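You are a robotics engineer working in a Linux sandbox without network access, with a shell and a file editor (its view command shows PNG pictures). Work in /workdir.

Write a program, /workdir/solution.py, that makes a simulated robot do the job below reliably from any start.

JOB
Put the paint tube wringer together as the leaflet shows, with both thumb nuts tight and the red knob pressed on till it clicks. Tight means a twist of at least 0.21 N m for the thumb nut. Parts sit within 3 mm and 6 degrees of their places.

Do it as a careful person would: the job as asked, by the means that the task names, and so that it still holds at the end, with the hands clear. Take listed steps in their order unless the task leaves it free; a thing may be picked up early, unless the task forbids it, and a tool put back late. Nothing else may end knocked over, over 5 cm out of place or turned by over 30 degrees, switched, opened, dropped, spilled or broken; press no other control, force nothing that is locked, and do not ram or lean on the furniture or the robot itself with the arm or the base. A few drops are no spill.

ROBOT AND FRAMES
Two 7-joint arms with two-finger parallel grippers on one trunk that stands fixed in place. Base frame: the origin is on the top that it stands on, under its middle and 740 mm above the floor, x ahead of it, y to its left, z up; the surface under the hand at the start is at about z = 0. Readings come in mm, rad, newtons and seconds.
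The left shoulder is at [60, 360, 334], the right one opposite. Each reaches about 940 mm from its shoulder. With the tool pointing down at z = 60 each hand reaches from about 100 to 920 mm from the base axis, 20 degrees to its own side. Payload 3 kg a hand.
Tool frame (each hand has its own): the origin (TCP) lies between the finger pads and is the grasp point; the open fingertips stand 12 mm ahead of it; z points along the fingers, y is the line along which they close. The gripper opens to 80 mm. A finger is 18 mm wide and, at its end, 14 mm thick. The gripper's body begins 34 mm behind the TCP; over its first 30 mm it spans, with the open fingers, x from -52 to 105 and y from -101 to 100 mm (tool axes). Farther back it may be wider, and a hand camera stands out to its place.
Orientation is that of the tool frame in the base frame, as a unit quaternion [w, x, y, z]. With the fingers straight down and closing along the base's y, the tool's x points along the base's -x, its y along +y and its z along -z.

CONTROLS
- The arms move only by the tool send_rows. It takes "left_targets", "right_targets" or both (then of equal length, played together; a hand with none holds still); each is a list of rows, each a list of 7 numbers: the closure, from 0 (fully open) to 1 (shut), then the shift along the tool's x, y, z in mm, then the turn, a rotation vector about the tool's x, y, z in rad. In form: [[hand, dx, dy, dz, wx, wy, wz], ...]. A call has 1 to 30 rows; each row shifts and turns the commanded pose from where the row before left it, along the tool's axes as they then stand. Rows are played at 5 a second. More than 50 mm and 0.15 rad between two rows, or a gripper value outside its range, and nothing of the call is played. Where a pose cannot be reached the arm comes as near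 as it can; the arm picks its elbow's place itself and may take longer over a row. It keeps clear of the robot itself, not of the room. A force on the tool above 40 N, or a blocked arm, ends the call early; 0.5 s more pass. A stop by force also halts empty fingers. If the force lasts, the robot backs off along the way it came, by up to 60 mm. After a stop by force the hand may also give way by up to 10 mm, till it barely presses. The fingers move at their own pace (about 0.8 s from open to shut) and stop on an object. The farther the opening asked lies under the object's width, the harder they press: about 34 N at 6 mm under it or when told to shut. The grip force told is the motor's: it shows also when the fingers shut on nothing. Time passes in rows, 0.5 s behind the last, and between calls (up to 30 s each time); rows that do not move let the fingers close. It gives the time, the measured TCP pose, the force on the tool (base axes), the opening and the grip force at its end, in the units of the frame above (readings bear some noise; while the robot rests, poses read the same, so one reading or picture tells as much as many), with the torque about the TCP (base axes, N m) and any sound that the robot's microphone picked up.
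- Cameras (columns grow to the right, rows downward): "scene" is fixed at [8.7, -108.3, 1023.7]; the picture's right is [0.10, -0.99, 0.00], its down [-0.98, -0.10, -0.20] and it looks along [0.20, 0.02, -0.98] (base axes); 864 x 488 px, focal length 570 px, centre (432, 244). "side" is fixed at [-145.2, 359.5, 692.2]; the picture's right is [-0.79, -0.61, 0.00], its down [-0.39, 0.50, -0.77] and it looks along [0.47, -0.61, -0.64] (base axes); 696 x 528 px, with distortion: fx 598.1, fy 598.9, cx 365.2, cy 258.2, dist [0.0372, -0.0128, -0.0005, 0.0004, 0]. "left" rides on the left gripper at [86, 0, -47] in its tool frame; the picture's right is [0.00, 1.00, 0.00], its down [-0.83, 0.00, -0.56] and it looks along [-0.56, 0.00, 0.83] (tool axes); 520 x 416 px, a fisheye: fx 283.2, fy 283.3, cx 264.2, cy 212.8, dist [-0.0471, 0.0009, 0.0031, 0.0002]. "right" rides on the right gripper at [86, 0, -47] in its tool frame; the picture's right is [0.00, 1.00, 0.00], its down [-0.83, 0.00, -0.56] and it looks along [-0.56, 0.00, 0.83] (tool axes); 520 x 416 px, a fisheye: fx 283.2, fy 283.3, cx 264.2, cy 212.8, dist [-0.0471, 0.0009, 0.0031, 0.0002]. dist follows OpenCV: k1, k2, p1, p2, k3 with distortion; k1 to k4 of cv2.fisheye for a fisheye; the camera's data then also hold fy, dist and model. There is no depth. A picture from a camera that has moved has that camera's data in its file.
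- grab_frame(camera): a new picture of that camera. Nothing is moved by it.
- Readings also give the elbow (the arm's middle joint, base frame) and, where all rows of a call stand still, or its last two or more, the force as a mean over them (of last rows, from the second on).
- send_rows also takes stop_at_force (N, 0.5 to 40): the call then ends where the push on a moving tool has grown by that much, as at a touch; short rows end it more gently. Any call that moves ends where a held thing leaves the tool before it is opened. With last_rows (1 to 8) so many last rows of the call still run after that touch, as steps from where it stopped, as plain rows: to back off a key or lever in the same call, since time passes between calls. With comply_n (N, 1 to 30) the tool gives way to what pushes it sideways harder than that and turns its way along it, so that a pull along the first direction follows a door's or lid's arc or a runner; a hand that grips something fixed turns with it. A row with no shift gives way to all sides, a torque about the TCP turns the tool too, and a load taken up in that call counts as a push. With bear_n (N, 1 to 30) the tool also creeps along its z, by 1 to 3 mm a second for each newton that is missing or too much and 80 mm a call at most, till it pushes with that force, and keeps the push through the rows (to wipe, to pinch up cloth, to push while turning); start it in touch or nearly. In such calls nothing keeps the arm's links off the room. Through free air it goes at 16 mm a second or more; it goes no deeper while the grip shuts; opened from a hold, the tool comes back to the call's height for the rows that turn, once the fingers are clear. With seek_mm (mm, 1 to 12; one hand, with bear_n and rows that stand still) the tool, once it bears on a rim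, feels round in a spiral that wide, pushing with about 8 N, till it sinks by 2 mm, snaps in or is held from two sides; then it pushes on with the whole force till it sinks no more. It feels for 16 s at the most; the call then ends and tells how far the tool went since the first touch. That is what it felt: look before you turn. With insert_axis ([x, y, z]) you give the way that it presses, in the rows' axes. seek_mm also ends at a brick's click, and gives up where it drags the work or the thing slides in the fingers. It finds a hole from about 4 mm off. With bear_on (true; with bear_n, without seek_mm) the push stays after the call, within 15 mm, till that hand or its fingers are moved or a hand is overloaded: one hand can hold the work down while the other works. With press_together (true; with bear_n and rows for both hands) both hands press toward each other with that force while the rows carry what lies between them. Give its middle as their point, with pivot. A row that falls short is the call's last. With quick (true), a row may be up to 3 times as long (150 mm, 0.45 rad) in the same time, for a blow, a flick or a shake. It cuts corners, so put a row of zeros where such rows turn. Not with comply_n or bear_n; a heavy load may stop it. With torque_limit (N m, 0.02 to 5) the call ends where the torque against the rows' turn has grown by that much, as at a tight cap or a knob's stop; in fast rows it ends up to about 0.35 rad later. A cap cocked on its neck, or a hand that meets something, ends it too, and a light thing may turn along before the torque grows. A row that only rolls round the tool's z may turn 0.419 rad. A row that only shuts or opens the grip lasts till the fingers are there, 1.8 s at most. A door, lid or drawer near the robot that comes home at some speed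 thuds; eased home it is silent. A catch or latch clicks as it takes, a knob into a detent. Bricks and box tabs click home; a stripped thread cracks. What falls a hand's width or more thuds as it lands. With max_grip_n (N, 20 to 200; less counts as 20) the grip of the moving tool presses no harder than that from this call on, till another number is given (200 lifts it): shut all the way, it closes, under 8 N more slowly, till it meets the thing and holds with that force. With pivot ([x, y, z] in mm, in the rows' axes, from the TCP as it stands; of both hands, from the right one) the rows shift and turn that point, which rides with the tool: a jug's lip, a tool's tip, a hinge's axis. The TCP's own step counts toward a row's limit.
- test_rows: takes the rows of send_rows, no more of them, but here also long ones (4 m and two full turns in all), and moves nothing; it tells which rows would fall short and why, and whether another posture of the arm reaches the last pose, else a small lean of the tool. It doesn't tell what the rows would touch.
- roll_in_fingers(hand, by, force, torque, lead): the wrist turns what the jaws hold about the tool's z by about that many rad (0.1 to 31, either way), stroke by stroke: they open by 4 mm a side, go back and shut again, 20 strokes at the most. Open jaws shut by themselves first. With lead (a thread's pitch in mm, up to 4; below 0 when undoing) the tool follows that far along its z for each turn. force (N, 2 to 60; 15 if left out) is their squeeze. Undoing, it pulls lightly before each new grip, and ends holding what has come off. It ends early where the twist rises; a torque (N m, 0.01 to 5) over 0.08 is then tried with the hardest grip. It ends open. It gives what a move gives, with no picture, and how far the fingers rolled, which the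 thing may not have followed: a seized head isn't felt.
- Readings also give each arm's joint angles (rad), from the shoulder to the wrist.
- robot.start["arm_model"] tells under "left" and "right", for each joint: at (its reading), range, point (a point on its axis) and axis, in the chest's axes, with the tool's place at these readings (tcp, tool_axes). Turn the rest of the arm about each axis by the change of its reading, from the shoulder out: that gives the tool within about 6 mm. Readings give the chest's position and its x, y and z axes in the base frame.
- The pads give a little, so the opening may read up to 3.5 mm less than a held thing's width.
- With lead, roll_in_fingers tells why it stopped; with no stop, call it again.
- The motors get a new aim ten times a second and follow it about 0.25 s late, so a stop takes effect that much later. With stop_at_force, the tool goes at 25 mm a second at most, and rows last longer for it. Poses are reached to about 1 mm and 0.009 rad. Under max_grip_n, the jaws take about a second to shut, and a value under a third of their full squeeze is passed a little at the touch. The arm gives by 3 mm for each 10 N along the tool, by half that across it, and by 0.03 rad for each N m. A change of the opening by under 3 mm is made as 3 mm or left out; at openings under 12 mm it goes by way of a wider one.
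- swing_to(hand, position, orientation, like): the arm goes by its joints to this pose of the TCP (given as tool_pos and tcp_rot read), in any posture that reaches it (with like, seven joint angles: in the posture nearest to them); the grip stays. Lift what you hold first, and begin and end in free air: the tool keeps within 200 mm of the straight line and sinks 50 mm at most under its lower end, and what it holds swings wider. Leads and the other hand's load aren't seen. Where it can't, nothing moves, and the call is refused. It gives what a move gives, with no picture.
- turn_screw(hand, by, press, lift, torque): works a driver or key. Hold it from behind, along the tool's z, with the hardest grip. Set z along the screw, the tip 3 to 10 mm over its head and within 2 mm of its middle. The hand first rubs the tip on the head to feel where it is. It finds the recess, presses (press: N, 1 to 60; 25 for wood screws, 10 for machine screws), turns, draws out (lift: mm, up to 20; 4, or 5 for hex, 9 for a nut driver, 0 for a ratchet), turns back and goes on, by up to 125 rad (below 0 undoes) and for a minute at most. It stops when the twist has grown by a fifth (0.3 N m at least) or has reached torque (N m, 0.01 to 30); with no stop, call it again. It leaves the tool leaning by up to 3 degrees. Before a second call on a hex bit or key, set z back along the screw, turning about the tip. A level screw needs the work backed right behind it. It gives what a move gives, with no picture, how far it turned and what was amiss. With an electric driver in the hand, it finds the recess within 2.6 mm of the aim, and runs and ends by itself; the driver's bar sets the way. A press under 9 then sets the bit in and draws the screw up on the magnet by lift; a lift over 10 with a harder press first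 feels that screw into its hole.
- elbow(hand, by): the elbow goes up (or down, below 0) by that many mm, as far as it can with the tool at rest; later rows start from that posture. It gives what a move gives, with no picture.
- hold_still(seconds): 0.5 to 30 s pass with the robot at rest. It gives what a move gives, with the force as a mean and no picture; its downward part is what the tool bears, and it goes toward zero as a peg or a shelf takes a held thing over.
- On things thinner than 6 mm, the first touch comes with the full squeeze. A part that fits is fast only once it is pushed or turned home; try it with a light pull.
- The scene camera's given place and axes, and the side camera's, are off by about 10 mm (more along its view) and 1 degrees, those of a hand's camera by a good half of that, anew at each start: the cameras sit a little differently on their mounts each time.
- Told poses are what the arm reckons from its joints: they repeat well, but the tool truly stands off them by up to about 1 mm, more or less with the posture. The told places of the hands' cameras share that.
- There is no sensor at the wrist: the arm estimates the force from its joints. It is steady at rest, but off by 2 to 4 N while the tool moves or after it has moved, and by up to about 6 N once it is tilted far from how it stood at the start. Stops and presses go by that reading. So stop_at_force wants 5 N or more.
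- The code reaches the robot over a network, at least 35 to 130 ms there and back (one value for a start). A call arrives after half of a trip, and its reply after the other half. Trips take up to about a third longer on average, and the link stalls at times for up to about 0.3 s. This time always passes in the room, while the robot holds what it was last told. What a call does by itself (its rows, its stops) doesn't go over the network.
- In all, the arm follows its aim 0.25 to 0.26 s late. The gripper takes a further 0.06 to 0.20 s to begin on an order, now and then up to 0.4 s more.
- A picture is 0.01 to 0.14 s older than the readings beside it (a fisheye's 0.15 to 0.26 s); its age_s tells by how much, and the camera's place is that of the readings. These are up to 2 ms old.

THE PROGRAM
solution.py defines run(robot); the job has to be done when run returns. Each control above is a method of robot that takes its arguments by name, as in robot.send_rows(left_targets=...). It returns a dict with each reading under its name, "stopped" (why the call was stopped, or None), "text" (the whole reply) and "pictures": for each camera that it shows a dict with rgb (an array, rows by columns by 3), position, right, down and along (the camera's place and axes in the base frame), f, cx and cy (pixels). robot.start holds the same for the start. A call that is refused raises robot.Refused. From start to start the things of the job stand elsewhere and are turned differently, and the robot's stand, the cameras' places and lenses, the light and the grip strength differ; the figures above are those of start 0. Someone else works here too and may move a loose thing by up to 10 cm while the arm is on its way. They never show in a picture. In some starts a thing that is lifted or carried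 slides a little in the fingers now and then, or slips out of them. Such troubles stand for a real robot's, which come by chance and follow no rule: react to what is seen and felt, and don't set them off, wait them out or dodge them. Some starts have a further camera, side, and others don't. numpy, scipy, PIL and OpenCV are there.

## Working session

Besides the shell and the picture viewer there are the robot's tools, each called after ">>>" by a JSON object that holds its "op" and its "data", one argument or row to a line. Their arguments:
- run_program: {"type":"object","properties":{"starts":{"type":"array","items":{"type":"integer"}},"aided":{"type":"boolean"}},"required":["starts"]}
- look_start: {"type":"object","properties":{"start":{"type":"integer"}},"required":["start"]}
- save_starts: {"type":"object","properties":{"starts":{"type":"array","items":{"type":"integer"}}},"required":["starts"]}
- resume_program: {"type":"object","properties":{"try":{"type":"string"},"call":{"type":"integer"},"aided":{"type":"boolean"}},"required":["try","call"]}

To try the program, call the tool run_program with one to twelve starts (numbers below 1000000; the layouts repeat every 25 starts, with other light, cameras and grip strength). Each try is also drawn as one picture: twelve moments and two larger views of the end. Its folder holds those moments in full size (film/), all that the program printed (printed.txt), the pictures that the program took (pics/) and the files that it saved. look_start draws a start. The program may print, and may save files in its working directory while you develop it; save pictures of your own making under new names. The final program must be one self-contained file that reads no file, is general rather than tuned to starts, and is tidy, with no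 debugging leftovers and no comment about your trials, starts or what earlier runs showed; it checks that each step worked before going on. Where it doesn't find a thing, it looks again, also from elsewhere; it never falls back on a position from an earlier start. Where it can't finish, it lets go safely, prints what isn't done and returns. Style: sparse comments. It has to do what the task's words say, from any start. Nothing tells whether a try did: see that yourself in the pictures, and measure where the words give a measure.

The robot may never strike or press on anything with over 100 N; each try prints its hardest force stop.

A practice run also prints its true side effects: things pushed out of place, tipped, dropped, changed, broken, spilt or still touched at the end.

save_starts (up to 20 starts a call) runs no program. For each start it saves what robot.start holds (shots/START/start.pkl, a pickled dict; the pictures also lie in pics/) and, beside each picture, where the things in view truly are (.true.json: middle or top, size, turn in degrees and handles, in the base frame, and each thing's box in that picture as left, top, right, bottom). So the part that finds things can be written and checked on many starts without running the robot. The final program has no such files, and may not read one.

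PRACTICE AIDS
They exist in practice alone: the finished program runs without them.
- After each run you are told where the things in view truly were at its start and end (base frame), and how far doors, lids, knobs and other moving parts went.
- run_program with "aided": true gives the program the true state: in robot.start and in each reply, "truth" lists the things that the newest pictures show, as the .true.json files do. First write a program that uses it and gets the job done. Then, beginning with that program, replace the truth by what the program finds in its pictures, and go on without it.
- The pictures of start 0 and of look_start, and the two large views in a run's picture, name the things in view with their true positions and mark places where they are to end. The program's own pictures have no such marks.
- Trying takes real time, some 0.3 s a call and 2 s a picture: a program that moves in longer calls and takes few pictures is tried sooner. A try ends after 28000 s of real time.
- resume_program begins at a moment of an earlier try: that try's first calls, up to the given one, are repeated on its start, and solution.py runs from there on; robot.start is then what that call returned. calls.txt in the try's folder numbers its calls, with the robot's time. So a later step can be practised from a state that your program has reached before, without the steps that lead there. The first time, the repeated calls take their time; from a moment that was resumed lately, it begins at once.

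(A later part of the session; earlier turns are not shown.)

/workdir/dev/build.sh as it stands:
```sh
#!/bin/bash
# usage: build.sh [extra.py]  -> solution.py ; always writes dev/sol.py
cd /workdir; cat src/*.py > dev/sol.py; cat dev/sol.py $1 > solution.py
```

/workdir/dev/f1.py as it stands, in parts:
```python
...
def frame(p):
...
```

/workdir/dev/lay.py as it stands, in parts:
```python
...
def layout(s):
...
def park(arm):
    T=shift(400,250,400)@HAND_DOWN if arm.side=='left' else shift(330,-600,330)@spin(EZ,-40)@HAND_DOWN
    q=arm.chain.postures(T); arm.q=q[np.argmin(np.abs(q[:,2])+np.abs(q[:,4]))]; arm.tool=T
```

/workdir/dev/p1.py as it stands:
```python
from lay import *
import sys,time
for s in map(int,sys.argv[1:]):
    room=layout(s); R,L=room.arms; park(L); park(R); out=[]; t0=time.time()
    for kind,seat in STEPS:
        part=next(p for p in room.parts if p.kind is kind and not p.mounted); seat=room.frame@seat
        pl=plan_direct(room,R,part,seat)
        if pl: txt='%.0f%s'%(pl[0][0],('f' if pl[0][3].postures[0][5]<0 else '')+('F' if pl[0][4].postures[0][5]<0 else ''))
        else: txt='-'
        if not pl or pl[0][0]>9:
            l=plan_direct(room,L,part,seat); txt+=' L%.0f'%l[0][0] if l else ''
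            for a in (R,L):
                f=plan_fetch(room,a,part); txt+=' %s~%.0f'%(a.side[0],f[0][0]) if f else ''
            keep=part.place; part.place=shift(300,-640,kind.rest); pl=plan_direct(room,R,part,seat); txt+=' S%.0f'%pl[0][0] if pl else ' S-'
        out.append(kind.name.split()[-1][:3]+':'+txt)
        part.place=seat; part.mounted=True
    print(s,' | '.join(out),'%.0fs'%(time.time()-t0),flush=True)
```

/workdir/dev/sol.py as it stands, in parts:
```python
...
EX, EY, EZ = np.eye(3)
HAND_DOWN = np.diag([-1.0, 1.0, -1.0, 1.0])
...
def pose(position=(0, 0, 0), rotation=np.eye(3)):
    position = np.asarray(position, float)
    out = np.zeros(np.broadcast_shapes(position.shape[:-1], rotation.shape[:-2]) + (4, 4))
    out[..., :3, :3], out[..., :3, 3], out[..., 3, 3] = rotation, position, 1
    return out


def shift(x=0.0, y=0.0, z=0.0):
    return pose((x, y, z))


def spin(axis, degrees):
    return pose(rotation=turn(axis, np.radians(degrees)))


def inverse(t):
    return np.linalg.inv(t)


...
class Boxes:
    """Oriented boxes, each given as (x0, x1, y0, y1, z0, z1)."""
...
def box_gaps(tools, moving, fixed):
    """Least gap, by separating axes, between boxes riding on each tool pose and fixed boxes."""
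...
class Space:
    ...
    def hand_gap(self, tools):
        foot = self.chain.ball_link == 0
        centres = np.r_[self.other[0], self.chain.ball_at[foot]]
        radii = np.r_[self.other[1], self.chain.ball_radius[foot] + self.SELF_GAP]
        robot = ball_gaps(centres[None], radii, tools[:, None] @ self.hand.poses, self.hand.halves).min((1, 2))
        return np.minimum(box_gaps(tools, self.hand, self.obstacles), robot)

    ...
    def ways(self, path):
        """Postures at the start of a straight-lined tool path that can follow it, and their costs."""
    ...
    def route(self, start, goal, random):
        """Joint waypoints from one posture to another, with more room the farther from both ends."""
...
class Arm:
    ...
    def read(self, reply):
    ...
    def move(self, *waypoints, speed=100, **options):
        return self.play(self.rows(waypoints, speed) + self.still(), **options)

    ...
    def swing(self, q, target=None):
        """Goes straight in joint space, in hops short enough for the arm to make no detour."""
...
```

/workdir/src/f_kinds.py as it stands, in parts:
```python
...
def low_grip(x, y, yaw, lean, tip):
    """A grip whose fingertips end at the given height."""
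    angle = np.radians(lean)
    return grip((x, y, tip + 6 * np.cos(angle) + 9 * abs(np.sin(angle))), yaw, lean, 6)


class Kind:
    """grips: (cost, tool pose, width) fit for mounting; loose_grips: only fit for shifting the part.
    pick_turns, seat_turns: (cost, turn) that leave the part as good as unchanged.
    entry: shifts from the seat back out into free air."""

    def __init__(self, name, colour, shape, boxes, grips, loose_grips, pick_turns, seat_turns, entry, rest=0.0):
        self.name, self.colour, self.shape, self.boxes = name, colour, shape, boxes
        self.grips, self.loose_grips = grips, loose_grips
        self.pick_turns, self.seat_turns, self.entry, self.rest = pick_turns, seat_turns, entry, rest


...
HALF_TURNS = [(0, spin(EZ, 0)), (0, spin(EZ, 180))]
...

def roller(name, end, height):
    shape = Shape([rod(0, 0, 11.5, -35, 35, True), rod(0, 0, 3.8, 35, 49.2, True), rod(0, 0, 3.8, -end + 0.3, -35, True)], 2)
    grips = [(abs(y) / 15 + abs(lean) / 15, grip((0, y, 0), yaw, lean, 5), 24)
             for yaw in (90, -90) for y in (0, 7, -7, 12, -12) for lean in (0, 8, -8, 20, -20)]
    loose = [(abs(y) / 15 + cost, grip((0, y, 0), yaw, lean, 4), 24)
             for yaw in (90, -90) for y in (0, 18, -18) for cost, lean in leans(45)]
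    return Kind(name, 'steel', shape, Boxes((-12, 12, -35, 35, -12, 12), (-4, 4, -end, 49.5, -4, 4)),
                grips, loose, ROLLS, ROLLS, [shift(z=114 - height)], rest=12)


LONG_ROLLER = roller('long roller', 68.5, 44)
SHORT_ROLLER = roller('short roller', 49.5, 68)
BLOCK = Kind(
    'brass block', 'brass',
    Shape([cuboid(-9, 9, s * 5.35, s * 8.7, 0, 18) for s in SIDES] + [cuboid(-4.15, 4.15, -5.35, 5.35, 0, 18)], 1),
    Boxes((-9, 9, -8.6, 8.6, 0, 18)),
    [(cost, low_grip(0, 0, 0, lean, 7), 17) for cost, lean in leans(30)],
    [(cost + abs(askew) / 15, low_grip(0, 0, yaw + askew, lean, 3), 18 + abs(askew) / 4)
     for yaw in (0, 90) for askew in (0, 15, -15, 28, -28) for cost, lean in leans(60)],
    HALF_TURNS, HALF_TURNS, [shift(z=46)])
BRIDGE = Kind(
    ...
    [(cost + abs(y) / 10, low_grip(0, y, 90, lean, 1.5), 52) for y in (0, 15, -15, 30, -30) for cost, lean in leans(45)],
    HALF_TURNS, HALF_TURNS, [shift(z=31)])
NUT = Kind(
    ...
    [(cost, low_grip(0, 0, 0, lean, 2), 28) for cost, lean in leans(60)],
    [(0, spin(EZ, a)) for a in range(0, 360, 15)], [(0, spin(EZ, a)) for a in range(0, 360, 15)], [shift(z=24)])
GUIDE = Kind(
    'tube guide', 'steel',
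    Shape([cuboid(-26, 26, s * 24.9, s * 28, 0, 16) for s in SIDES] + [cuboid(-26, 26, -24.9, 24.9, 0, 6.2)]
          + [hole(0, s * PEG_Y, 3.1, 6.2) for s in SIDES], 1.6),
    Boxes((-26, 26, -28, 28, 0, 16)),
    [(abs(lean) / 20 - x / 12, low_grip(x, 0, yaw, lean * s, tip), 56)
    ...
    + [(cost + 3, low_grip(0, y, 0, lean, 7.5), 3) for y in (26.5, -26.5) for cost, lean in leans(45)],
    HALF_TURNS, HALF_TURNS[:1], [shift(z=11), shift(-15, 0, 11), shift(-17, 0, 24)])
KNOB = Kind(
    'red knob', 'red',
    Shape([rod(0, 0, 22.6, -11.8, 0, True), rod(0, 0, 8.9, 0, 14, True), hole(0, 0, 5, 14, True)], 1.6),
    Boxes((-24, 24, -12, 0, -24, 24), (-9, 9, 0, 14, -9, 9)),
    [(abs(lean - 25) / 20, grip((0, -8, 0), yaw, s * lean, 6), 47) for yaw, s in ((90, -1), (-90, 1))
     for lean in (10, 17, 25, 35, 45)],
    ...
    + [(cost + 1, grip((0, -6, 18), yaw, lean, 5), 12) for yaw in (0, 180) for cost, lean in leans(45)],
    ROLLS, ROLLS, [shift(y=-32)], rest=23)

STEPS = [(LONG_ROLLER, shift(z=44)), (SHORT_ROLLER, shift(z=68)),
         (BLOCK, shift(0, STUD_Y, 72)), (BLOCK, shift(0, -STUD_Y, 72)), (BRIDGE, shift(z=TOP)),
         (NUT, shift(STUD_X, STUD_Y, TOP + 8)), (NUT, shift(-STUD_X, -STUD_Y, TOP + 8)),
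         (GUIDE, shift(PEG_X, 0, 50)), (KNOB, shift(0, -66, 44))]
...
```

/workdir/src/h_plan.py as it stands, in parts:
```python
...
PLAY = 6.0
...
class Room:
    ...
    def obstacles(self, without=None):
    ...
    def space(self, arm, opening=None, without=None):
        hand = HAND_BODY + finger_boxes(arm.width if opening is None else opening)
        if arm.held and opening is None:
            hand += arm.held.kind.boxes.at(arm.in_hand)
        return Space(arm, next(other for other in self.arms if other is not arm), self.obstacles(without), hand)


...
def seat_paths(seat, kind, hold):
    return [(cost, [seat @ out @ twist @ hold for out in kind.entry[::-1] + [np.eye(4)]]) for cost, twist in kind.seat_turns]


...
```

View /workdir/start0/pics/000_scene.png

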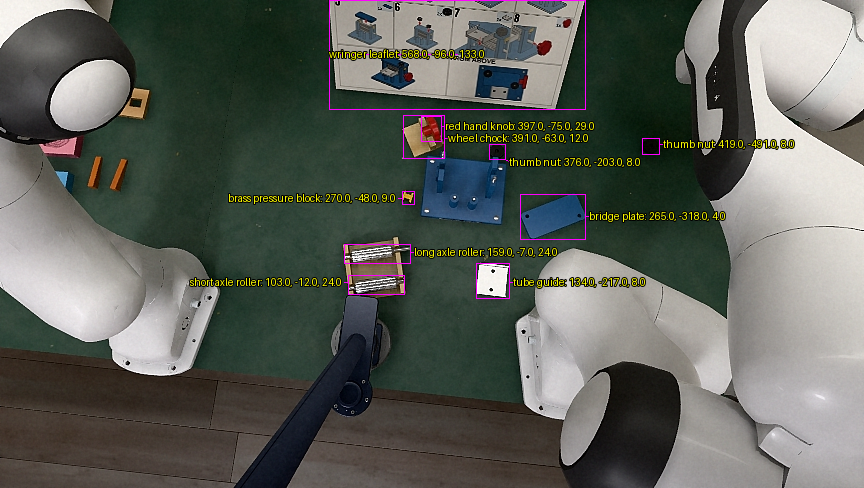

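```bash
cd /workdir; ls -lt out | head -60; cat runs/005_start5/printed.txt | head -60; cat shots/0/pics/000_scene.true.json | head -c 2500
```

```text
total 18192
-rw-r--r-- 1 agent agent  226978 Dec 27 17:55 a.png
-rw-r--r-- 1 agent agent 1131234 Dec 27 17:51 b.png
-rw-r--r-- 1 agent agent 2829234 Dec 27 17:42 leaf.png
-rw-r--r-- 1 agent agent  579483 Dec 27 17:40 scenes24.png
-rw-r--r-- 1 agent agent 3475903 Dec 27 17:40 scenes18.png
-rw-r--r-- 1 agent agent 3315185 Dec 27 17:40 scenes12.png
-rw-r--r-- 1 agent agent 3385017 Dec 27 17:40 scenes6.png
-rw-r--r-- 1 agent agent 3669304 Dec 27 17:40 scenes0.png
swing right [ 330. -130.  300.] [ 329.6 -129.5  299.7] [ 0.08 -0.69  0.6   2.69  0.42  1.08  0.36] [ 0.1  -0.68  0.59  2.7   0.4   1.07  0.38] None 6.1
tool_pos: [329.6, -129.5, 299.7]
right_tcp_rot: [0.003, -0.001, 1.0, -0.002]
right_wrist_force: [0.9, -1.0, -0.9]
right_moment: [0.22, 0.03, 0.17]
right_gripper_width: 80.0
right_finger_force: 0.1
right_joint angles: [0.098, -0.681, 0.59, 2.697, 0.403, 1.07, 0.375]
right_elbow: [-89.0, -328.0, 623.1]
chest position: [-0.2, 0.1, 334.0]
chest axes: [[1.0, 0.0, 0.0], [0.0, 1.0, 0.0], [0.0, 0.0, 1.0]]
swing left [330.    42.75 374.64] [329.9  43.  374.8] [ 0.08 -0.77  0.5   2.76  1.48  1.1  -1.83] [ 0.12 -0.76  0.46  2.77  1.47  1.07 -1.83] None 6.1
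swing right [ 330. -130.  300.] [ 330.2 -129.9  299.9] [ 0.09 -0.68  0.59  2.69  0.41  1.08  0.37] [ 0.1  -0.68  0.59  2.69  0.41  1.07  0.37] None 5.1
swing right [ 330. -130.  300.] [ 329.9 -129.9  300.2] [ 0.41 -0.59  0.29  2.71  0.19  1.02 -1.02] [ 0.44 -0.59  0.26  2.71  0.17  1.01 -1.01] None 3.7
swing right [ 330. -130.  300.] [ 329.8 -129.8  299.8] [ 0.74 -0.57 -0.03  2.71 -0.02  1.   -2.42] [ 0.76 -0.57 -0.05  2.71 -0.03  1.   -2.41] None 3.8
swing right [ 330. -130.  300.] [ 330.  -130.   300.2] [-0.16 -0.82  0.81  2.67  0.61  1.18  0.99] [-0.12 -0.79  0.78  2.68  0.58  1.16  1.02] None 6.4
swing right [ 330. -130.  300.] [ 329.8 -130.2  300.2] [ 0.03 -0.71  0.65  2.69  0.46  1.1   0.33] [ 0.04 -0.7   0.64  2.69  0.46  1.09  0.33] None 2.8
swing right [ 330. -130.  300.] [ 330.2 -130.1  300. ] [-1.39  1.24  1.42  2.61 -2.7  -0.42  1.07] [-1.39  1.2   1.39  2.62 -2.58 -0.43  0.94] None 5.0
swing right [ 330. -130.  300.] [ 330.1 -130.1  300. ] [-1.33  1.04  2.17  2.64 -0.82  1.36  1.39] [-1.34  1.03  2.17  2.64 -0.82  1.35  1.38] None 4.2
swing right [ 330 -560  300] [ 329.8 -560.6  300.2] [-2.49  1.42  2.11  2.65 -1.02  1.67  0.24] [-2.49  1.41  2.11  2.65 -1.01  1.67  0.23] None 2.8
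no ik [ -0.   184.65 214.71]
swing left [330 200 300] [330.2 199.7 299.9] [-0.54 -1.23  0.93  2.74  0.86  1.48 -1.96] [-0.47 -1.15  0.89  2.75  0.81  1.42 -1.91] None 39.3
swing left [171.31  30.21 230.37] [171.3  29.7 230.5] [-0.13 -0.72  1.1   2.65  1.03  1.5  -2.67] [-0.06 -0.65  1.04  2.65  0.99  1.43 -2.63] None 1.8
refused it found no way there; nothing moved
swing left [ 218.42 -171.2   264.18] [ 218.5 -171.8  264. ] [-0.51 -0.7   1.52  2.23  1.37  1.25 -1.93] [-0.51 -0.65  1.54  2.23  1.33  1.2  -1.92] None 4.0
swing left [400 300 400] [399.9 300.1 399.9] [-1.09 -1.21  0.83  2.45  0.77  1.7  -0.6 ] [-1.11 -1.22  0.83  2.45  0.78  1.71 -0.61] None 3.6
swing right [ 319.29 -667.97   65.26] [ 319.5 -668.2   64.8] [-2.51  1.43  1.38  2.57 -1.65  1.35  0.51] [-2.48  1.34  1.37  2.56 -1.61  1.27  0.51] None 14.1
swing right [ 295.68 -656.45   66.53] [ 295.2 -656.7   66.5] [-2.56  0.87  1.11  2.69 -2.11  0.39  0.87] [-2.55  0.85  1.11  2.69 -2.11  0.38  0.87] None 3.1
swing right [ 311.97 -646.71   65.26] [ 312.2 -646.6   65.3] [-2.43  0.96  1.31  2.63 -1.46  0.92 -1.03] [-2.4   0.9   1.29  2.63 -1.43  0.86 -1.03] None 4.5
swing right [ 300.45 -670.32   66.53] [ 300.  -670.2   66.3] [-2.55  1.2   1.27  2.49 -1.06  1.   -1.5 ] [-2.54  1.16  1.26  2.49 -1.03  0.98 -1.52] None 2.5
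swing right [ 323.05 -623.99   50.5 ] [ 323.1 -624.2   50.5] [-2.11  0.91  1.29  2.68 -1.79  1.29 -0.52] [-2.12  0.94  1.3   2.68 -1.8   1.33 -0.52] None 3.2
swing right [ 336.97 -524.71   64.26] [ 336.8 -524.7   63.9] [-2.36  1.24  1.36  2.8  -1.66  1.19 -0.69] [-2.34  1.17  1.36  2.8  -1.63  1.13 -0.69] None 2.2
swing right [ 325.45 -548.32   65.53] [ 325.4 -547.9   65.1] [-2.55  1.25  1.24  2.73 -1.29  0.93 -1.19] [-2.56  1.28  1.24  2.73 -1.3   0.95 -1.18] None 2.7
swing right [ 322.85 -498.45   49.5 ] [ 323.1 -498.2   49.8] [-2.29 -0.5   1.98  2.74 -2.26  0.02  0.3 ] [-2.29 -0.48  1.97  2.75 -2.2   0.04  0.23] None 4.6
swing right [ 210.07 -531.09   76.69] [ 210.  -531.3   76.7] [-0.19  0.2  -0.83  2.76 -2.58 -0.28 -0.39] [-0.23  0.2  -0.78  2.75 -2.63 -0.28 -0.32] None 6.5
swing right [ 222.13 -559.51   73.03] [ 222.1 -559.4   73.3] [ 0.39 -1.39 -1.76  2.75 -1.26  1.53 -2.04] [ 0.4  -1.33 -1.76  2.75 -1.23  1.47 -2.06] None 4.7
no ik [ 197.42 -501.3    64.44]
refused it found no way there; nothing moved
swing right [ 260 -520  140] [ 259.7 -520.4  140.2] [ 1.09 -0.17 -1.65  2.64  2.8  -0.51 -3.4 ] [ 1.05 -0.25 -1.57  2.66  2.64 -0.54 -3.22] None 9.3
[ 249.4 -397.6  138.4] [ 0.72 -0.2  -0.78  2.84  2.82 -0.46 -2.9 ] 106.1
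short right [ 249 -398   80] [ 249.  -397.6  108.3] [ 1.2  -0.09 -1.29  2.84  2.88 -0.34 -2.98]
[ 249.  -397.6  108.3] [ 1.2  -0.09 -1.29  2.84  2.88 -0.34 -2.98] 108.3
short right [ 249 -398  140] [ 248.8 -398.1  119.6] [ 1.01 -0.15 -1.07  2.85  2.78 -0.39 -2.86]
[ 248.8 -398.1  119.6] [ 1.01 -0.15 -1.07  2.85  2.78 -0.39 -2.86] 110.4
[ 289.8 -259.4  150.1] [ 1.93 -0.14 -1.42  2.65  2.86 -0.53 -2.38] 112.9
[ 251.5 -449.8  149.2] [ 0.9  -0.36 -1.11  2.83  2.52 -0.57 -2.79] 116.3
[ 219.6 -499.7  149.7] [ 0.61 -0.36 -1.11  2.82  2.53 -0.57 -3.09] 118.3
right hand would fall short: row 3, 4, 5, 6, 7, 8 (row 3: the arm would meet the robot's body; short by 8.0 mm and 0.0 rad; no clear posture reaches the last pose from here)
{"time_s": 0.0, "things": [{"name": "long axle roller", "centre": [159.0, -7.0, 24.0], "size": [24.0, 24.0, 118.0], "yaw": 14.0, "tilt": 90, "foot_top_z": [10.0, 38.0], "box": [344, 244, 410, 263]}, {"name": "short axle roller", "centre": [103.0, -12.0, 24.0], "size": [24.0, 24.0, 99.0], "yaw": 14.0, "tilt": 90, "foot_top_z": [10.0, 38.0], "box": [348, 275, 404, 294]}, {"name": "brass pressure block", "centre": [270.0, -48.0, 9.0], "size": [17.0, 18.0, 18.0], "yaw": -101.0, "tilt": 0, "foot_top_z": [0.0, 18.0], "box": [402, 191, 414, 204]}, {"name": "brass pressure block", "centre": [119.0, -491.0, 9.0], "size": [17.0, 18.0, 18.0], "yaw": -95.0, "tilt": 0, "foot_top_z": [0.0, 18.0]}, {"name": "bridge plate", "centre": [265.0, -318.0, 4.0], "size": [112.0, 52.0, 8.0], "yaw": -62.0, "tilt": 0, "foot_top_z": [0.0, 8.0], "box": [520, 194, 585, 239]}, {"name": "tube guide", "centre": [134.0, -217.0, 8.0], "size": [56.0, 52.0, 16.0], "yaw": 179.0, "tilt": 0, "foot_top_z": [0.0, 16.0], "box": [476, 263, 509, 298]}, {"name": "thumb nut", "centre": [376.0, -203.0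, 8.0], "size": [29.0, 29.0, 15.0], "yaw": 109.0, "tilt": 0, "foot_top_z": [0.0, 15.0], "box": [489, 144, 505, 159]}, {"name": "thumb nut", "centre": [419.0, -491.0, 8.0], "size": [29.0, 29.0, 15.0], "yaw": -48.0, "tilt": 0, "foot_top_z": [0.0, 15.0], "box": [642, 138, 659, 154]}, {"name": "red hand knob", "centre": [397.0, -75.0, 29.0], "size": [48.0, 48.0, 26.0], "yaw": 119.0, "tilt": 90, "foot_top_z": [5.0, 53.0], "box": [421, 116, 441, 141]}, {"name": "wringer leaflet", "centre": [568.0, -96.0, 133.0], "size": [420.0, 193.0, 265.0], "yaw": -89.0, "tilt": 0, "foot_top_z": [0.0, 265.0], "box": [329, 0, 585, 109]}, {"name": "wheel chock", "centre": [391.0, -63.0, 12.0], "size": [60.0, 60.0, 24.0], "yaw": -61.0, "tilt": 0, "foot_top_z": [0.0, 24.0], "box": [403, 115, 444, 158]}]}
```

View /workdir/out/leaf.png

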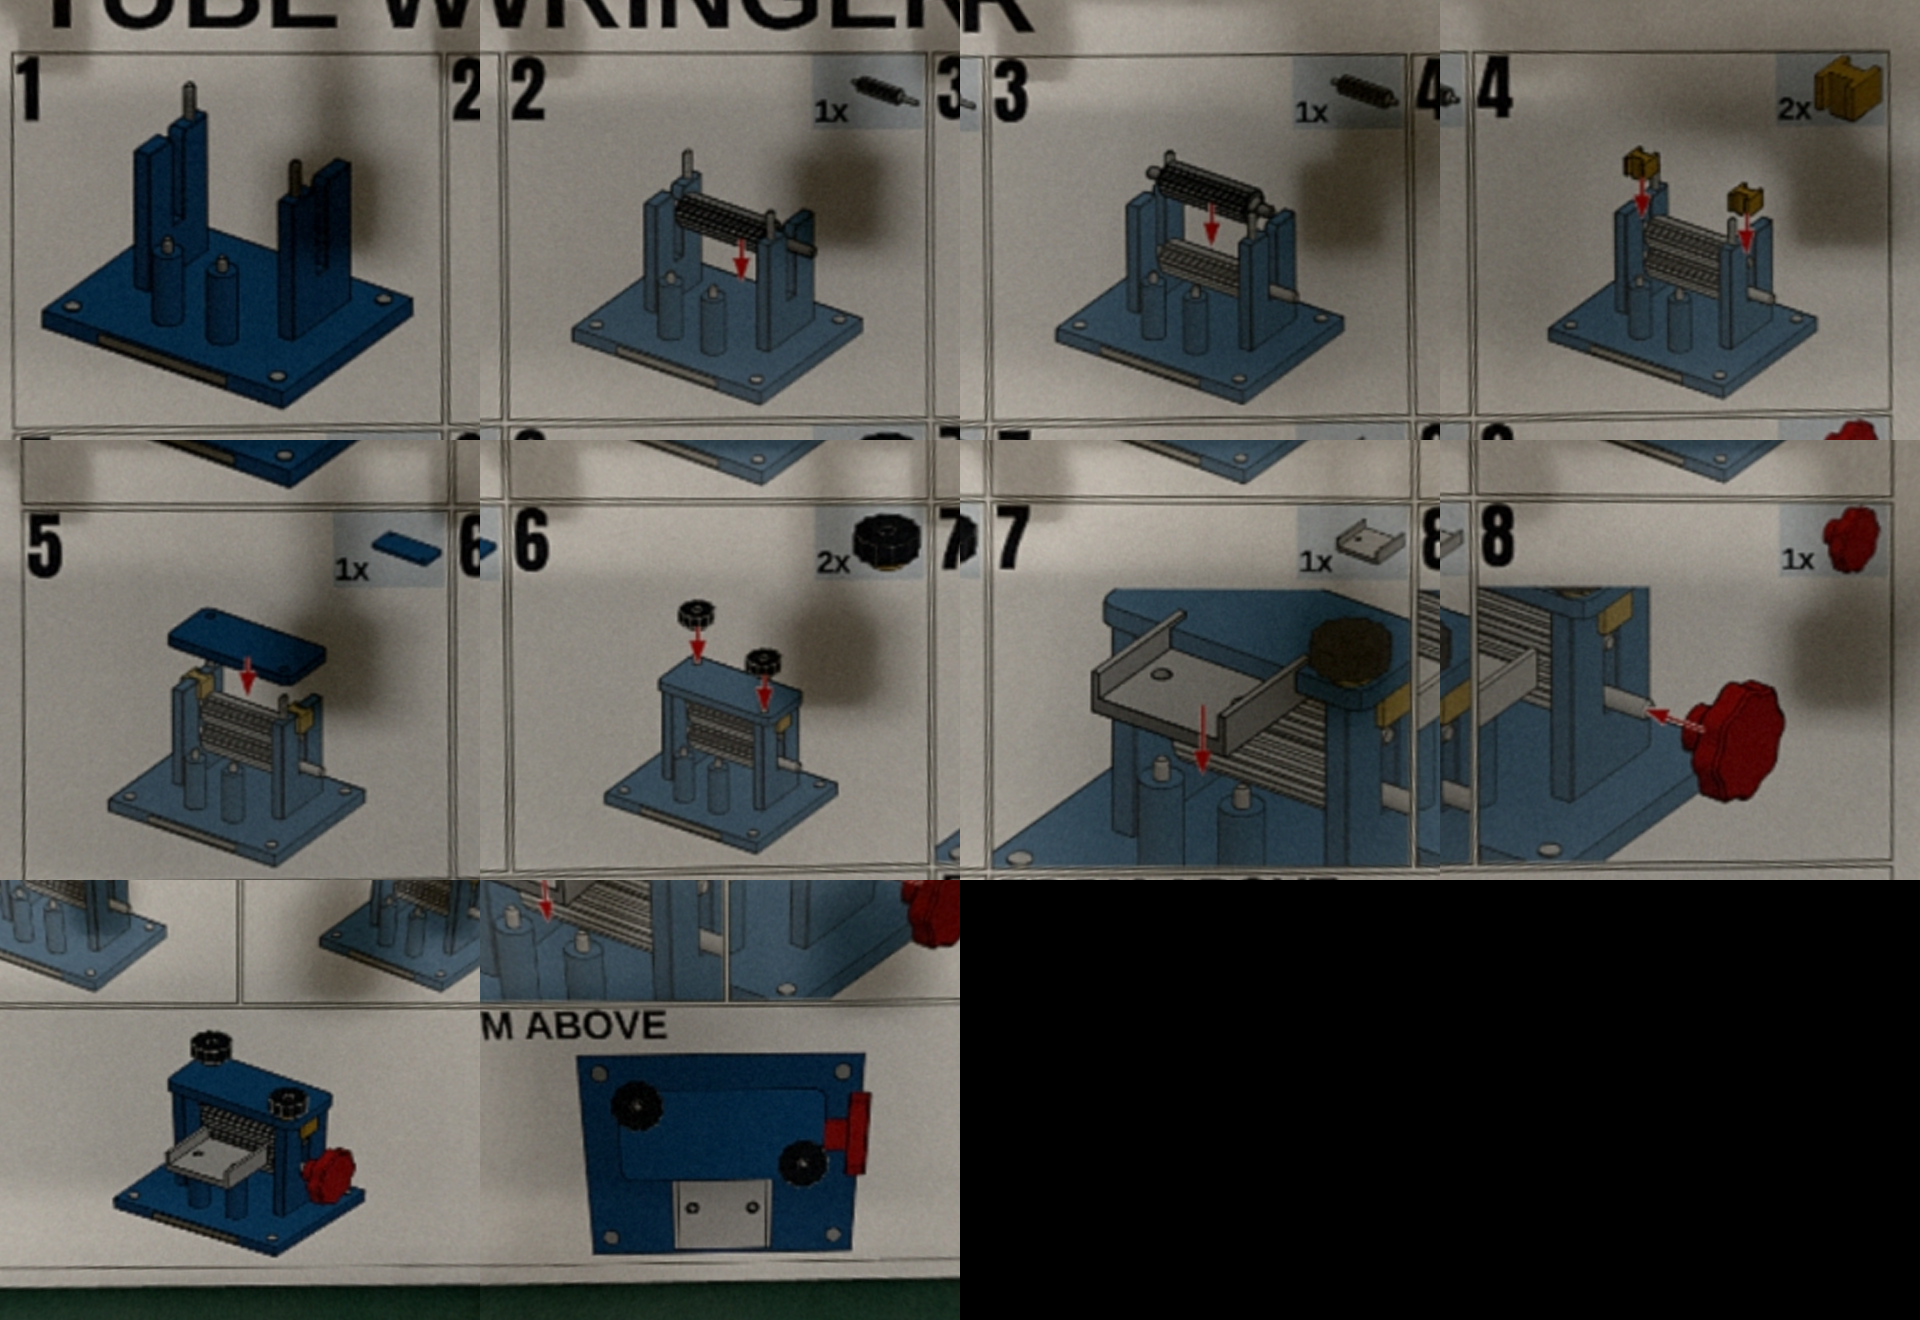

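```bash
cd /workdir; dev/build.sh; cat > dev/p2.py <<'EOF'
from lay import *
import sys
room=layout(5); R,L=room.arms; park(L); park(R)
for kind,seat in STEPS:
    part=next(p for p in room.parts if p.kind is kind and not p.mounted); seat=room.frame@seat
    if kind in (KNOB,BLOCK,LONG_ROLLER,GUIDE):
        print(kind.name)
        for cost,hold,width in kind.grips:
            sp=room.space(R,width+PLAY,part)
            T=seat@hold
            g=[[box_gaps(T[None],Boxes(poses=sp.hand.poses[i:i+1],halves=sp.hand.halves[i:i+1]),Boxes(poses=sp.obstacles.poses[j:j+1],halves=sp.obstacles.halves[j:j+1]))[0] for j in range(len(sp.obstacles.halves))] for i in range(len(sp.hand.halves))]
            g=np.array(g); i,j=np.unravel_index(g.argmin(),g.shape)
            print('%.1f'%cost,hold[:3,3],hold[:3,2],hold[:3,0],'gap %.1f'%g.min(),'hand',i,'obst',(inverse(room.frame)@sp.obstacles.poses[j])[:3,3],sp.obstacles.halves[j])
    part.place=seat; part.mounted=True
EOF
cd dev; OMP_NUM_THREADS=1 python3 p2.py | cut -c1-170
```

```text
long roller
0.0 [0. 0. 5.] [ 0.  0. -1.] [-0. -1.  0.] gap -5.0 hand 4 obst [ 17.  45. 101.] [ 3.  3. 10.]
0.5 [-0.   -0.7   4.95] [ 0.    0.14 -0.99] [-0.   -0.99 -0.14] gap -3.9 hand 4 obst [ 17.  45. 101.] [ 3.  3. 10.]
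0.5 [0.   0.7  4.95] [-0.   -0.14 -0.99] [-0.   -0.99  0.14] gap -6.5 hand 4 obst [ 0.  45.  45.5] [26.   5.  45.5]
1.3 [-0.   -1.71  4.7 ] [ 0.    0.34 -0.94] [-0.   -0.94 -0.34] gap -8.1 hand 1 obst [-17. -45. 101.] [ 3.  3. 10.]
1.3 [0.   1.71 4.7 ] [-0.   -0.34 -0.94] [-0.   -0.94  0.34] gap -9.5 hand 4 obst [ 0.  45.  45.5] [26.   5.  45.5]
0.5 [0. 7. 5.] [ 0.  0. -1.] [-0. -1.  0.] gap -5.0 hand 4 obst [ 17.  45. 101.] [ 3.  3. 10.]
1.0 [-0.    6.3   4.95] [ 0.    0.14 -0.99] [-0.   -0.99 -0.14] gap -5.0 hand 4 obst [ 17.  45. 101.] [ 3.  3. 10.]
1.0 [0.   7.7  4.95] [-0.   -0.14 -0.99] [-0.   -0.99  0.14] gap -5.5 hand 4 obst [ 0.  45.  45.5] [26.   5.  45.5]
1.8 [-0.    5.29  4.7 ] [ 0.    0.34 -0.94] [-0.   -0.94 -0.34] gap -6.8 hand 2 obst [-17. -45. 101.] [ 3.  3. 10.]
1.8 [0.   8.71 4.7 ] [-0.   -0.34 -0.94] [-0.   -0.94  0.34] gap -15.1 hand 1 obst [ 17.  45. 101.] [ 3.  3. 10.]
0.5 [ 0. -7.  5.] [ 0.  0. -1.] [-0. -1.  0.] gap -4.0 hand 4 obst [ 17.  45. 101.] [ 3.  3. 10.]
1.0 [-0.   -7.7   4.95] [ 0.    0.14 -0.99] [-0.   -0.99 -0.14] gap -0.7 hand 1 obst [-17. -45. 101.] [ 3.  3. 10.]
1.0 [ 0.   -6.3   4.95] [-0.   -0.14 -0.99] [-0.   -0.99  0.14] gap -7.5 hand 4 obst [ 0.  45.  45.5] [26.   5.  45.5]
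1.8 [-0.   -8.71  4.7 ] [ 0.    0.34 -0.94] [-0.   -0.94 -0.34] gap -15.1 hand 1 obst [-17. -45. 101.] [ 3.  3. 10.]
1.8 [ 0.   -5.29  4.7 ] [-0.   -0.34 -0.94] [-0.   -0.94  0.34] gap -16.5 hand 4 obst [ 0.  45.  45.5] [26.   5.  45.5]
0.8 [ 0. 12.  5.] [ 0.  0. -1.] [-0. -1.  0.] gap -5.0 hand 4 obst [ 17.  45. 101.] [ 3.  3. 10.]
1.3 [-0.   11.3   4.95] [ 0.    0.14 -0.99] [-0.   -0.99 -0.14] gap -5.0 hand 4 obst [ 17.  45. 101.] [ 3.  3. 10.]
1.3 [ 0.   12.7   4.95] [-0.   -0.14 -0.99] [-0.   -0.99  0.14] gap -5.6 hand 1 obst [ 17.  45. 101.] [ 3.  3. 10.]
2.1 [-0.   10.29  4.7 ] [ 0.    0.34 -0.94] [-0.   -0.94 -0.34] gap -4.2 hand 2 obst [-17. -45. 101.] [ 3.  3. 10.]
2.1 [ 0.   13.71  4.7 ] [-0.   -0.34 -0.94] [-0.   -0.94  0.34] gap -20.1 hand 1 obst [ 17.  45. 101.] [ 3.  3. 10.]
0.8 [  0. -12.   5.] [ 0.  0. -1.] [-0. -1.  0.] gap 0.0 hand 4 obst [ 0.  45.  45.5] [26.   5.  45.5]
1.3 [ -0.   -12.7    4.95] [ 0.    0.14 -0.99] [-0.   -0.99 -0.14] gap -5.6 hand 1 obst [-17. -45. 101.] [ 3.  3. 10.]
1.3 [  0.   -11.3    4.95] [-0.   -0.14 -0.99] [-0.   -0.99  0.14] gap -7.8 hand 4 obst [ 0.  45.  45.5] [26.   5.  45.5]
2.1 [ -0.   -13.71   4.7 ] [ 0.    0.34 -0.94] [-0.   -0.94 -0.34] gap -20.1 hand 1 obst [-17. -45. 101.] [ 3.  3. 10.]
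2.1 [  0.   -10.29   4.7 ] [-0.   -0.34 -0.94] [-0.   -0.94  0.34] gap -18.4 hand 4 obst [ 0.  45.  45.5] [26.   5.  45.5]
0.0 [0. 0. 5.] [ 0.  0. -1.] [-0.  1.  0.] gap -5.0 hand 4 obst [-17. -45. 101.] [ 3.  3. 10.]
0.5 [-0.    0.7   4.95] [ 0.   -0.14 -0.99] [-0.    0.99 -0.14] gap -3.9 hand 4 obst [-17. -45. 101.] [ 3.  3. 10.]
0.5 [ 0.   -0.7   4.95] [-0.    0.14 -0.99] [-0.    0.99  0.14] gap -6.5 hand 4 obst [  0.  -45.   45.5] [26.   5.  45.5]
1.3 [-0.    1.71  4.7 ] [ 0.   -0.34 -0.94] [-0.    0.94 -0.34] gap -8.1 hand 1 obst [ 17.  45. 101.] [ 3.  3. 10.]
1.3 [ 0.   -1.71  4.7 ] [-0.    0.34 -0.94] [-0.    0.94  0.34] gap -9.5 hand 4 obst [  0.  -45.   45.5] [26.   5.  45.5]
0.5 [0. 7. 5.] [ 0.  0. -1.] [-0.  1.  0.] gap -4.0 hand 4 obst [-17. -45. 101.] [ 3.  3. 10.]
1.0 [-0.    7.7   4.95] [ 0.   -0.14 -0.99] [-0.    0.99 -0.14] gap -0.7 hand 1 obst [ 17.  45. 101.] [ 3.  3. 10.]
1.0 [0.   6.3  4.95] [-0.    0.14 -0.99] [-0.    0.99  0.14] gap -7.5 hand 4 obst [  0.  -45.   45.5] [26.   5.  45.5]
1.8 [-0.    8.71  4.7 ] [ 0.   -0.34 -0.94] [-0.    0.94 -0.34] gap -15.1 hand 1 obst [ 17.  45. 101.] [ 3.  3. 10.]
1.8 [0.   5.29 4.7 ] [-0.    0.34 -0.94] [-0.    0.94  0.34] gap -16.5 hand 4 obst [  0.  -45.   45.5] [26.   5.  45.5]
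0.5 [ 0. -7.  5.] [ 0.  0. -1.] [-0.  1.  0.] gap -5.0 hand 4 obst [-17. -45. 101.] [ 3.  3. 10.]
1.0 [-0.   -6.3   4.95] [ 0.   -0.14 -0.99] [-0.    0.99 -0.14] gap -5.0 hand 4 obst [-17. -45. 101.] [ 3.  3. 10.]
1.0 [ 0.   -7.7   4.95] [-0.    0.14 -0.99] [-0.    0.99  0.14] gap -5.5 hand 4 obst [  0.  -45.   45.5] [26.   5.  45.5]
1.8 [-0.   -5.29  4.7 ] [ 0.   -0.34 -0.94] [-0.    0.94 -0.34] gap -6.8 hand 2 obst [ 17.  45. 101.] [ 3.  3. 10.]
1.8 [ 0.   -8.71  4.7 ] [-0.    0.34 -0.94] [-0.    0.94  0.34] gap -15.1 hand 1 obst [-17. -45. 101.] [ 3.  3. 10.]
0.8 [ 0. 12.  5.] [ 0.  0. -1.] [-0.  1.  0.] gap 0.0 hand 4 obst [  0.  -45.   45.5] [26.   5.  45.5]
1.3 [-0.   12.7   4.95] [ 0.   -0.14 -0.99] [-0.    0.99 -0.14] gap -5.6 hand 1 obst [ 17.  45. 101.] [ 3.  3. 10.]
1.3 [ 0.   11.3   4.95] [-0.    0.14 -0.99] [-0.    0.99  0.14] gap -7.8 hand 4 obst [  0.  -45.   45.5] [26.   5.  45.5]
2.1 [-0.   13.71  4.7 ] [ 0.   -0.34 -0.94] [-0.    0.94 -0.34] gap -20.1 hand 1 obst [ 17.  45. 101.] [ 3.  3. 10.]
2.1 [ 0.   10.29  4.7 ] [-0.    0.34 -0.94] [-0.    0.94  0.34] gap -18.4 hand 4 obst [  0.  -45.   45.5] [26.   5.  45.5]
0.8 [  0. -12.   5.] [ 0.  0. -1.] [-0.  1.  0.] gap -5.0 hand 4 obst [-17. -45. 101.] [ 3.  3. 10.]
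1.3 [ -0.   -11.3    4.95] [ 0.   -0.14 -0.99] [-0.    0.99 -0.14] gap -5.0 hand 4 obst [-17. -45. 101.] [ 3.  3. 10.]
1.3 [  0.   -12.7    4.95] [-0.    0.14 -0.99] [-0.    0.99  0.14] gap -5.6 hand 1 obst [-17. -45. 101.] [ 3.  3. 10.]
2.1 [ -0.   -10.29   4.7 ] [ 0.   -0.34 -0.94] [-0.    0.94 -0.34] gap -4.2 hand 2 obst [ 17.  45. 101.] [ 3.  3. 10.]
2.1 [  0.   -13.71   4.7 ] [-0.    0.34 -0.94] [-0.    0.94  0.34] gap -20.1 hand 1 obst [-17. -45. 101.] [ 3.  3. 10.]
brass block
1.6 [ 3.    0.   21.89] [-0.5   0.   -0.87] [-0.87  0.    0.5 ] gap -1.0 hand 10 obst [ 0.  0. 68.] [12. 35. 12.]
0.4 [ 1.55  0.   20.92] [-0.26  0.   -0.97] [-0.97  0.    0.26] gap -1.0 hand 10 obst [ 0.  0. 68.] [12. 35. 12.]
0.0 [ 0.  0. 19.] [ 0.  0. -1.] [-1.  0.  0.] gap -1.0 hand 10 obst [ 0.  0. 68.] [12. 35. 12.]
0.4 [-1.55  0.   20.92] [ 0.26  0.   -0.97] [-0.97  0.   -0.26] gap -1.0 hand 10 obst [ 0.  0. 68.] [12. 35. 12.]
1.6 [-3.    0.   21.89] [ 0.5   0.   -0.87] [-0.87  0.   -0.5 ] gap -1.0 hand 10 obst [ 0.  0. 68.] [12. 35. 12.]
brass block
1.6 [ 3.    0.   21.89] [-0.5   0.   -0.87] [-0.87  0.    0.5 ] gap -1.0 hand 7 obst [ 0.  0. 68.] [12. 35. 12.]
0.4 [ 1.55  0.   20.92] [-0.26  0.   -0.97] [-0.97  0.    0.26] gap -1.0 hand 7 obst [ 0.  0. 68.] [12. 35. 12.]
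0.0 [ 0.  0. 19.] [ 0.  0. -1.] [-1.  0.  0.] gap -1.0 hand 7 obst [ 0.  0. 68.] [12. 35. 12.]
0.4 [-1.55  0.   20.92] [ 0.26  0.   -0.97] [-0.97  0.   -0.26] gap -1.0 hand 7 obst [ 0.  0. 68.] [12. 35. 12.]
1.6 [-3.    0.   21.89] [ 0.5   0.   -0.87] [-0.87  0.   -0.5 ] gap -1.0 hand 7 obst [ 0.  0. 68.] [12. 35. 12.]
tube guide
0.4 [-5.  0. 17.] [ 0.  0. -1.] [-1.  0.  0.] gap -5.0 hand 0 obst [-17.  -45.  106.5] [14.  14.   7.5]
0.9 [-6.04  0.   18.38] [ 0.17  0.   -0.98] [-0.98  0.   -0.17] gap 2.3 hand 0 obst [-17.  -45.  106.5] [14.  14.   7.5]
1.4 [-7.05  0.   19.35] [ 0.34  0.   -0.94] [-0.94  0.   -0.34] gap 6.0 hand 7 obst [-43.  17.  25.] [ 8.  8. 25.]
1.9 [-8.    0.   19.89] [ 0.5   0.   -0.87] [-0.87  0.   -0.5 ] gap 6.0 hand 7 obst [-43.  17.  25.] [ 8.  8. 25.]
0.8 [-10.   0.  17.] [ 0.  0. -1.] [-1.  0.  0.] gap 0.0 hand 0 obst [-17.  -45.  106.5] [14.  14.   7.5]
1.3 [-11.04   0.    18.38] [ 0.17  0.   -0.98] [-0.98  0.   -0.17] gap 6.6 hand 7 obst [-43.  17.  25.] [ 8.  8. 25.]
1.8 [-12.05   0.    19.35] [ 0.34  0.   -0.94] [-0.94  0.   -0.34] gap 7.6 hand 7 obst [-43.  17.  25.] [ 8.  8. 25.]
2.3 [-13.     0.    19.89] [ 0.5   0.   -0.87] [-0.87  0.   -0.5 ] gap 7.7 hand 7 obst [-43.  17.  25.] [ 8.  8. 25.]
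1.2 [-15.   0.  17.] [ 0.  0. -1.] [-1.  0.  0.] gap 3.0 hand 1 obst [-17.  -45.  106.5] [14.  14.   7.5]
1.8 [-16.04   0.    18.38] [ 0.17  0.   -0.98] [-0.98  0.   -0.17] gap 7.5 hand 7 obst [-43.  17.  25.] [ 8.  8. 25.]
2.2 [-17.05   0.    19.35] [ 0.34  0.   -0.94] [-0.94  0.   -0.34] gap 9.3 hand 7 obst [-43.  17.  25.] [ 8.  8. 25.]
2.8 [-18.     0.    19.89] [ 0.5   0.   -0.87] [-0.87  0.   -0.5 ] gap 10.2 hand 7 obst [-43.  17.  25.] [ 8.  8. 25.]
1.6 [-19.   0.  17.] [ 0.  0. -1.] [-1.  0.  0.] gap 5.0 hand 1 obst [-17.  -45.  106.5] [14.  14.   7.5]
2.1 [-20.04   0.    18.38] [ 0.17  0.   -0.98] [-0.98  0.   -0.17] gap 8.2 hand 7 obst [-43.  17.  25.] [ 8.  8. 25.]
2.6 [-21.05   0.    19.35] [ 0.34  0.   -0.94] [-0.94  0.   -0.34] gap 10.7 hand 7 obst [-43.  17.  25.] [ 8.  8. 25.]
3.1 [-22.     0.    19.89] [ 0.5   0.   -0.87] [-0.87  0.   -0.5 ] gap 11.0 hand 7 obst [-43.    17.    53.65] [3.   3.   3.65]
0.4 [-5.  0. 17.] [ 0.  0. -1.] [ 1. -0.  0.] gap -5.0 hand 0 obst [-17.  -45.  106.5] [14.  14.   7.5]
0.9 [-6.04  0.   18.38] [ 0.17 -0.   -0.98] [ 0.98 -0.    0.17] gap 2.3 hand 0 obst [-17.  -45.  106.5] [14.  14.   7.5]
1.4 [-7.05  0.   19.35] [ 0.34 -0.   -0.94] [ 0.94 -0.    0.34] gap 6.0 hand 7 obst [-43. -17.  25.] [ 8.  8. 25.]
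1.9 [-8.    0.   19.89] [ 0.5  -0.   -0.87] [ 0.87 -0.    0.5 ] gap 6.0 hand 7 obst [-43. -17.  25.] [ 8.  8. 25.]
0.8 [-10.   0.  17.] [ 0.  0. -1.] [ 1. -0.  0.] gap 0.0 hand 0 obst [-17.  -45.  106.5] [14.  14.   7.5]
1.3 [-11.04   0.    18.38] [ 0.17 -0.   -0.98] [ 0.98 -0.    0.17] gap 6.6 hand 7 obst [-43. -17.  25.] [ 8.  8. 25.]
1.8 [-12.05   0.    19.35] [ 0.34 -0.   -0.94] [ 0.94 -0.    0.34] gap 7.6 hand 7 obst [-43. -17.  25.] [ 8.  8. 25.]
2.3 [-13.     0.    19.89] [ 0.5  -0.   -0.87] [ 0.87 -0.    0.5 ] gap 7.7 hand 7 obst [-43. -17.  25.] [ 8.  8. 25.]
1.2 [-15.   0.  17.] [ 0.  0. -1.] [ 1. -0.  0.] gap 3.0 hand 1 obst [-17.  -45.  106.5] [14.  14.   7.5]
1.8 [-16.04   0.    18.38] [ 0.17 -0.   -0.98] [ 0.98 -0.    0.17] gap 7.5 hand 7 obst [-43. -17.  25.] [ 8.  8. 25.]
2.2 [-17.05   0.    19.35] [ 0.34 -0.   -0.94] [ 0.94 -0.    0.34] gap 9.3 hand 7 obst [-43. -17.  25.] [ 8.  8. 25.]
2.8 [-18.     0.    19.89] [ 0.5  -0.   -0.87] [ 0.87 -0.    0.5 ] gap 10.2 hand 7 obst [-43. -17.  25.] [ 8.  8. 25.]
1.6 [-19.   0.  17.] [ 0.  0. -1.] [ 1. -0.  0.] gap 5.0 hand 1 obst [-17.  -45.  106.5] [14.  14.   7.5]
2.1 [-20.04   0.    18.38] [ 0.17 -0.   -0.98] [ 0.98 -0.    0.17] gap 8.2 hand 7 obst [-43. -17.  25.] [ 8.  8. 25.]
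2.6 [-21.05   0.    19.35] [ 0.34 -0.   -0.94] [ 0.94 -0.    0.34] gap 10.7 hand 7 obst [-43. -17.  25.] [ 8.  8. 25.]
3.1 [-22.     0.    19.89] [ 0.5  -0.   -0.87] [ 0.87 -0.    0.5 ] gap 11.0 hand 10 obst [-43.    17.    53.65] [3.   3.   3.65]
red knob
0.8 [ 0.   -6.96  5.91] [-0.   -0.17 -0.98] [-0.   -0.98  0.17] gap -19.2 hand 1 obst [-17.  -45.  106.5] [14.  14.   7.5]
0.4 [ 0.   -6.25  5.74] [-0.   -0.29 -0.96] [-0.   -0.96  0.29] gap -24.6 hand 4 obst [ 0.  0. 95.] [26. 56.  4.]
0.0 [ 0.   -5.46  5.44] [-0.   -0.42 -0.91] [-0.   -0.91  0.42] gap -19.8 hand 1 obst [-17.  -45.  106.5] [14.  14.   7.5]
0.5 [ 0.   -4.56  4.91] [-0.   -0.57 -0.82] [-0.   -0.82  0.57] gap -27.1 hand 4 obst [ 0.  0. 68.] [12. 35. 12.]
1.0 [ 0.   -3.76  4.24] [-0.   -0.71 -0.71] [-0.   -0.71  0.71] gap -29.7 hand 4 obst [ 0.  0. 68.] [12. 35. 12.]
0.8 [-0.   -6.96  5.91] [ 0.   -0.17 -0.98] [-0.    0.98 -0.17] gap -23.4 hand 6 obst [ 0.  0. 95.] [26. 56.  4.]
0.4 [-0.   -6.25  5.74] [ 0.   -0.29 -0.96] [-0.    0.96 -0.29] gap -19.0 hand 1 obst [-17.  -45.  106.5] [14.  14.   7.5]
0.0 [-0.   -5.46  5.44] [ 0.   -0.42 -0.91] [-0.    0.91 -0.42] gap -26.6 hand 6 obst [ 0.  0. 68.] [ 4.  49.5  4. ]
0.5 [-0.   -4.56  4.91] [ 0.   -0.57 -0.82] [-0.    0.82 -0.57] gap -24.0 hand 1 obst [ 0.  0. 95.] [26. 56.  4.]
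1.0 [-0.   -3.76  4.24] [ 0.   -0.71 -0.71] [-0.    0.71 -0.71] gap -25.1 hand 1 obst [ 0.  0. 95.] [26. 56.  4.]
```

```bash
cd /workdir; python3 - <<'EOF'
import re
s=open('src/f_kinds.py').read()
s=s.replace("for yaw, s in ((90, -1), (-90, 1))","for yaw, s in ((90, 1), (-90, -1))")
s=s.replace("low_grip(0, 0, 0, lean, 7), 17)","low_grip(0, 0, 0, lean, 8), 17)")
s=s.replace("HALF_TURNS, HALF_TURNS, [shift(z=46)])","HALF_TURNS, HALF_TURNS, [shift(z=46), shift(z=3)])")
s=s.replace("[shift(z=114 - height)], rest=12)","[shift(z=114 - height), shift(z=drop)], rest=12)")
s=s.replace("def roller(name, end, height):","def roller(name, end, height, drop):")
s=s.replace("68.5, 44)","68.5, 44, 9)").replace("49.5, 68)","49.5, 68, 0)")
s=s.replace("[shift(z=31)]","[shift(z=31), shift()]").replace("[shift(z=24)]","[shift(z=24), shift()]")
s=s.replace("[shift(z=11), shift(-15, 0, 11), shift(-17, 0, 24)]","[shift(-17, 0, 24), shift(-15, 0, 11), shift(z=11), shift()]")
s=s.replace("[shift(y=-32)]","[shift(y=-32), shift()]")
s=s.replace("entry: shifts from the seat back out into free air.","entry: the way in, as shifts off the seat, from free air to where the part is let go.")
open('src/f_kinds.py','w').write(s)
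s=open('src/h_plan.py').read()
s=s.replace("for out in kind.entry[::-1] + [np.eye(4)]]","for out in kind.entry]")
open('src/h_plan.py','w').write(s)
EOF
cat > dev/r_probe.py <<'EOF'

import sys, pickle, re
sys.path.insert(0,'/workdir/dev')
def goto(room,arm,q,rnd):
    sp=room.space(arm); way=sp.route(arm.q,q,rnd)
    if way is None: print('no route'); return False
    for w in way: arm.swing(w)
    print('at',len(way),np.abs(arm.q-q).max().round(2),arm.reply['clock'])
    return True
def run(robot):
    import lay
    lr=lay.layout(5); R,L=Arm(robot,'right'),Arm(robot,'left'); room=Room([R,L]); rnd=np.random.default_rng(0)
    room.frame=lr.frame; room.leaflet=lr.leaflet; room.right_edge=-880
    L.move(shift(z=70)@L.tool, shift(400,250,400)@HAND_DOWN,speed=200)
    out=[]; n=0
    while n<14:
        az=rnd.uniform(-100,100); r=rnd.uniform(200,270); lean=rnd.uniform(0,50)
        T=shift(60,-360)@spin(EZ,az)@shift(r,0,rnd.uniform(100,180))@spin(EY,lean)@spin(EZ,rnd.choice([0,90,180,270])+rnd.uniform(-30,30))@HAND_DOWN
        sp=room.space(R); q,c=sp.ways([T,shift(z=-30)@T])
        if not len(q) or sp.hand_gap(T[None])[0]<10: continue
        try:
            if not goto(room,R,q[np.argmin(c+rnd.random(len(c))*2)],rnd): continue
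        except robot.Refused as e:
            print('refused',e); continue
        n+=1
        for k in range(30):
            d=np.array([60,-360,0])-R.tool[:3,3]; d[2]=0; d=d/np.linalg.norm(d)*130+rnd.normal(size=3)*35+[0,0,-40]
            G=pose(R.tool[:3,3]+d,Rotation.from_rotvec(rnd.normal(size=3)*0.15).as_matrix()@R.tool[:3,:3])
            rows=R.rows([G],28)[:30]
            t=robot.test_rows(right_targets=rows)['text']
            out.append((R.q,R.tool,rows,t))
    pickle.dump(out,open('probe.pkl','wb'))
EOF
dev/build.sh dev/r_probe.py; cd dev; (OMP_NUM_THREADS=1 python3 p1.py 5 9 12 21 > /tmp/p1.txt 2>&1 &) 
```

```text
(no output)
```

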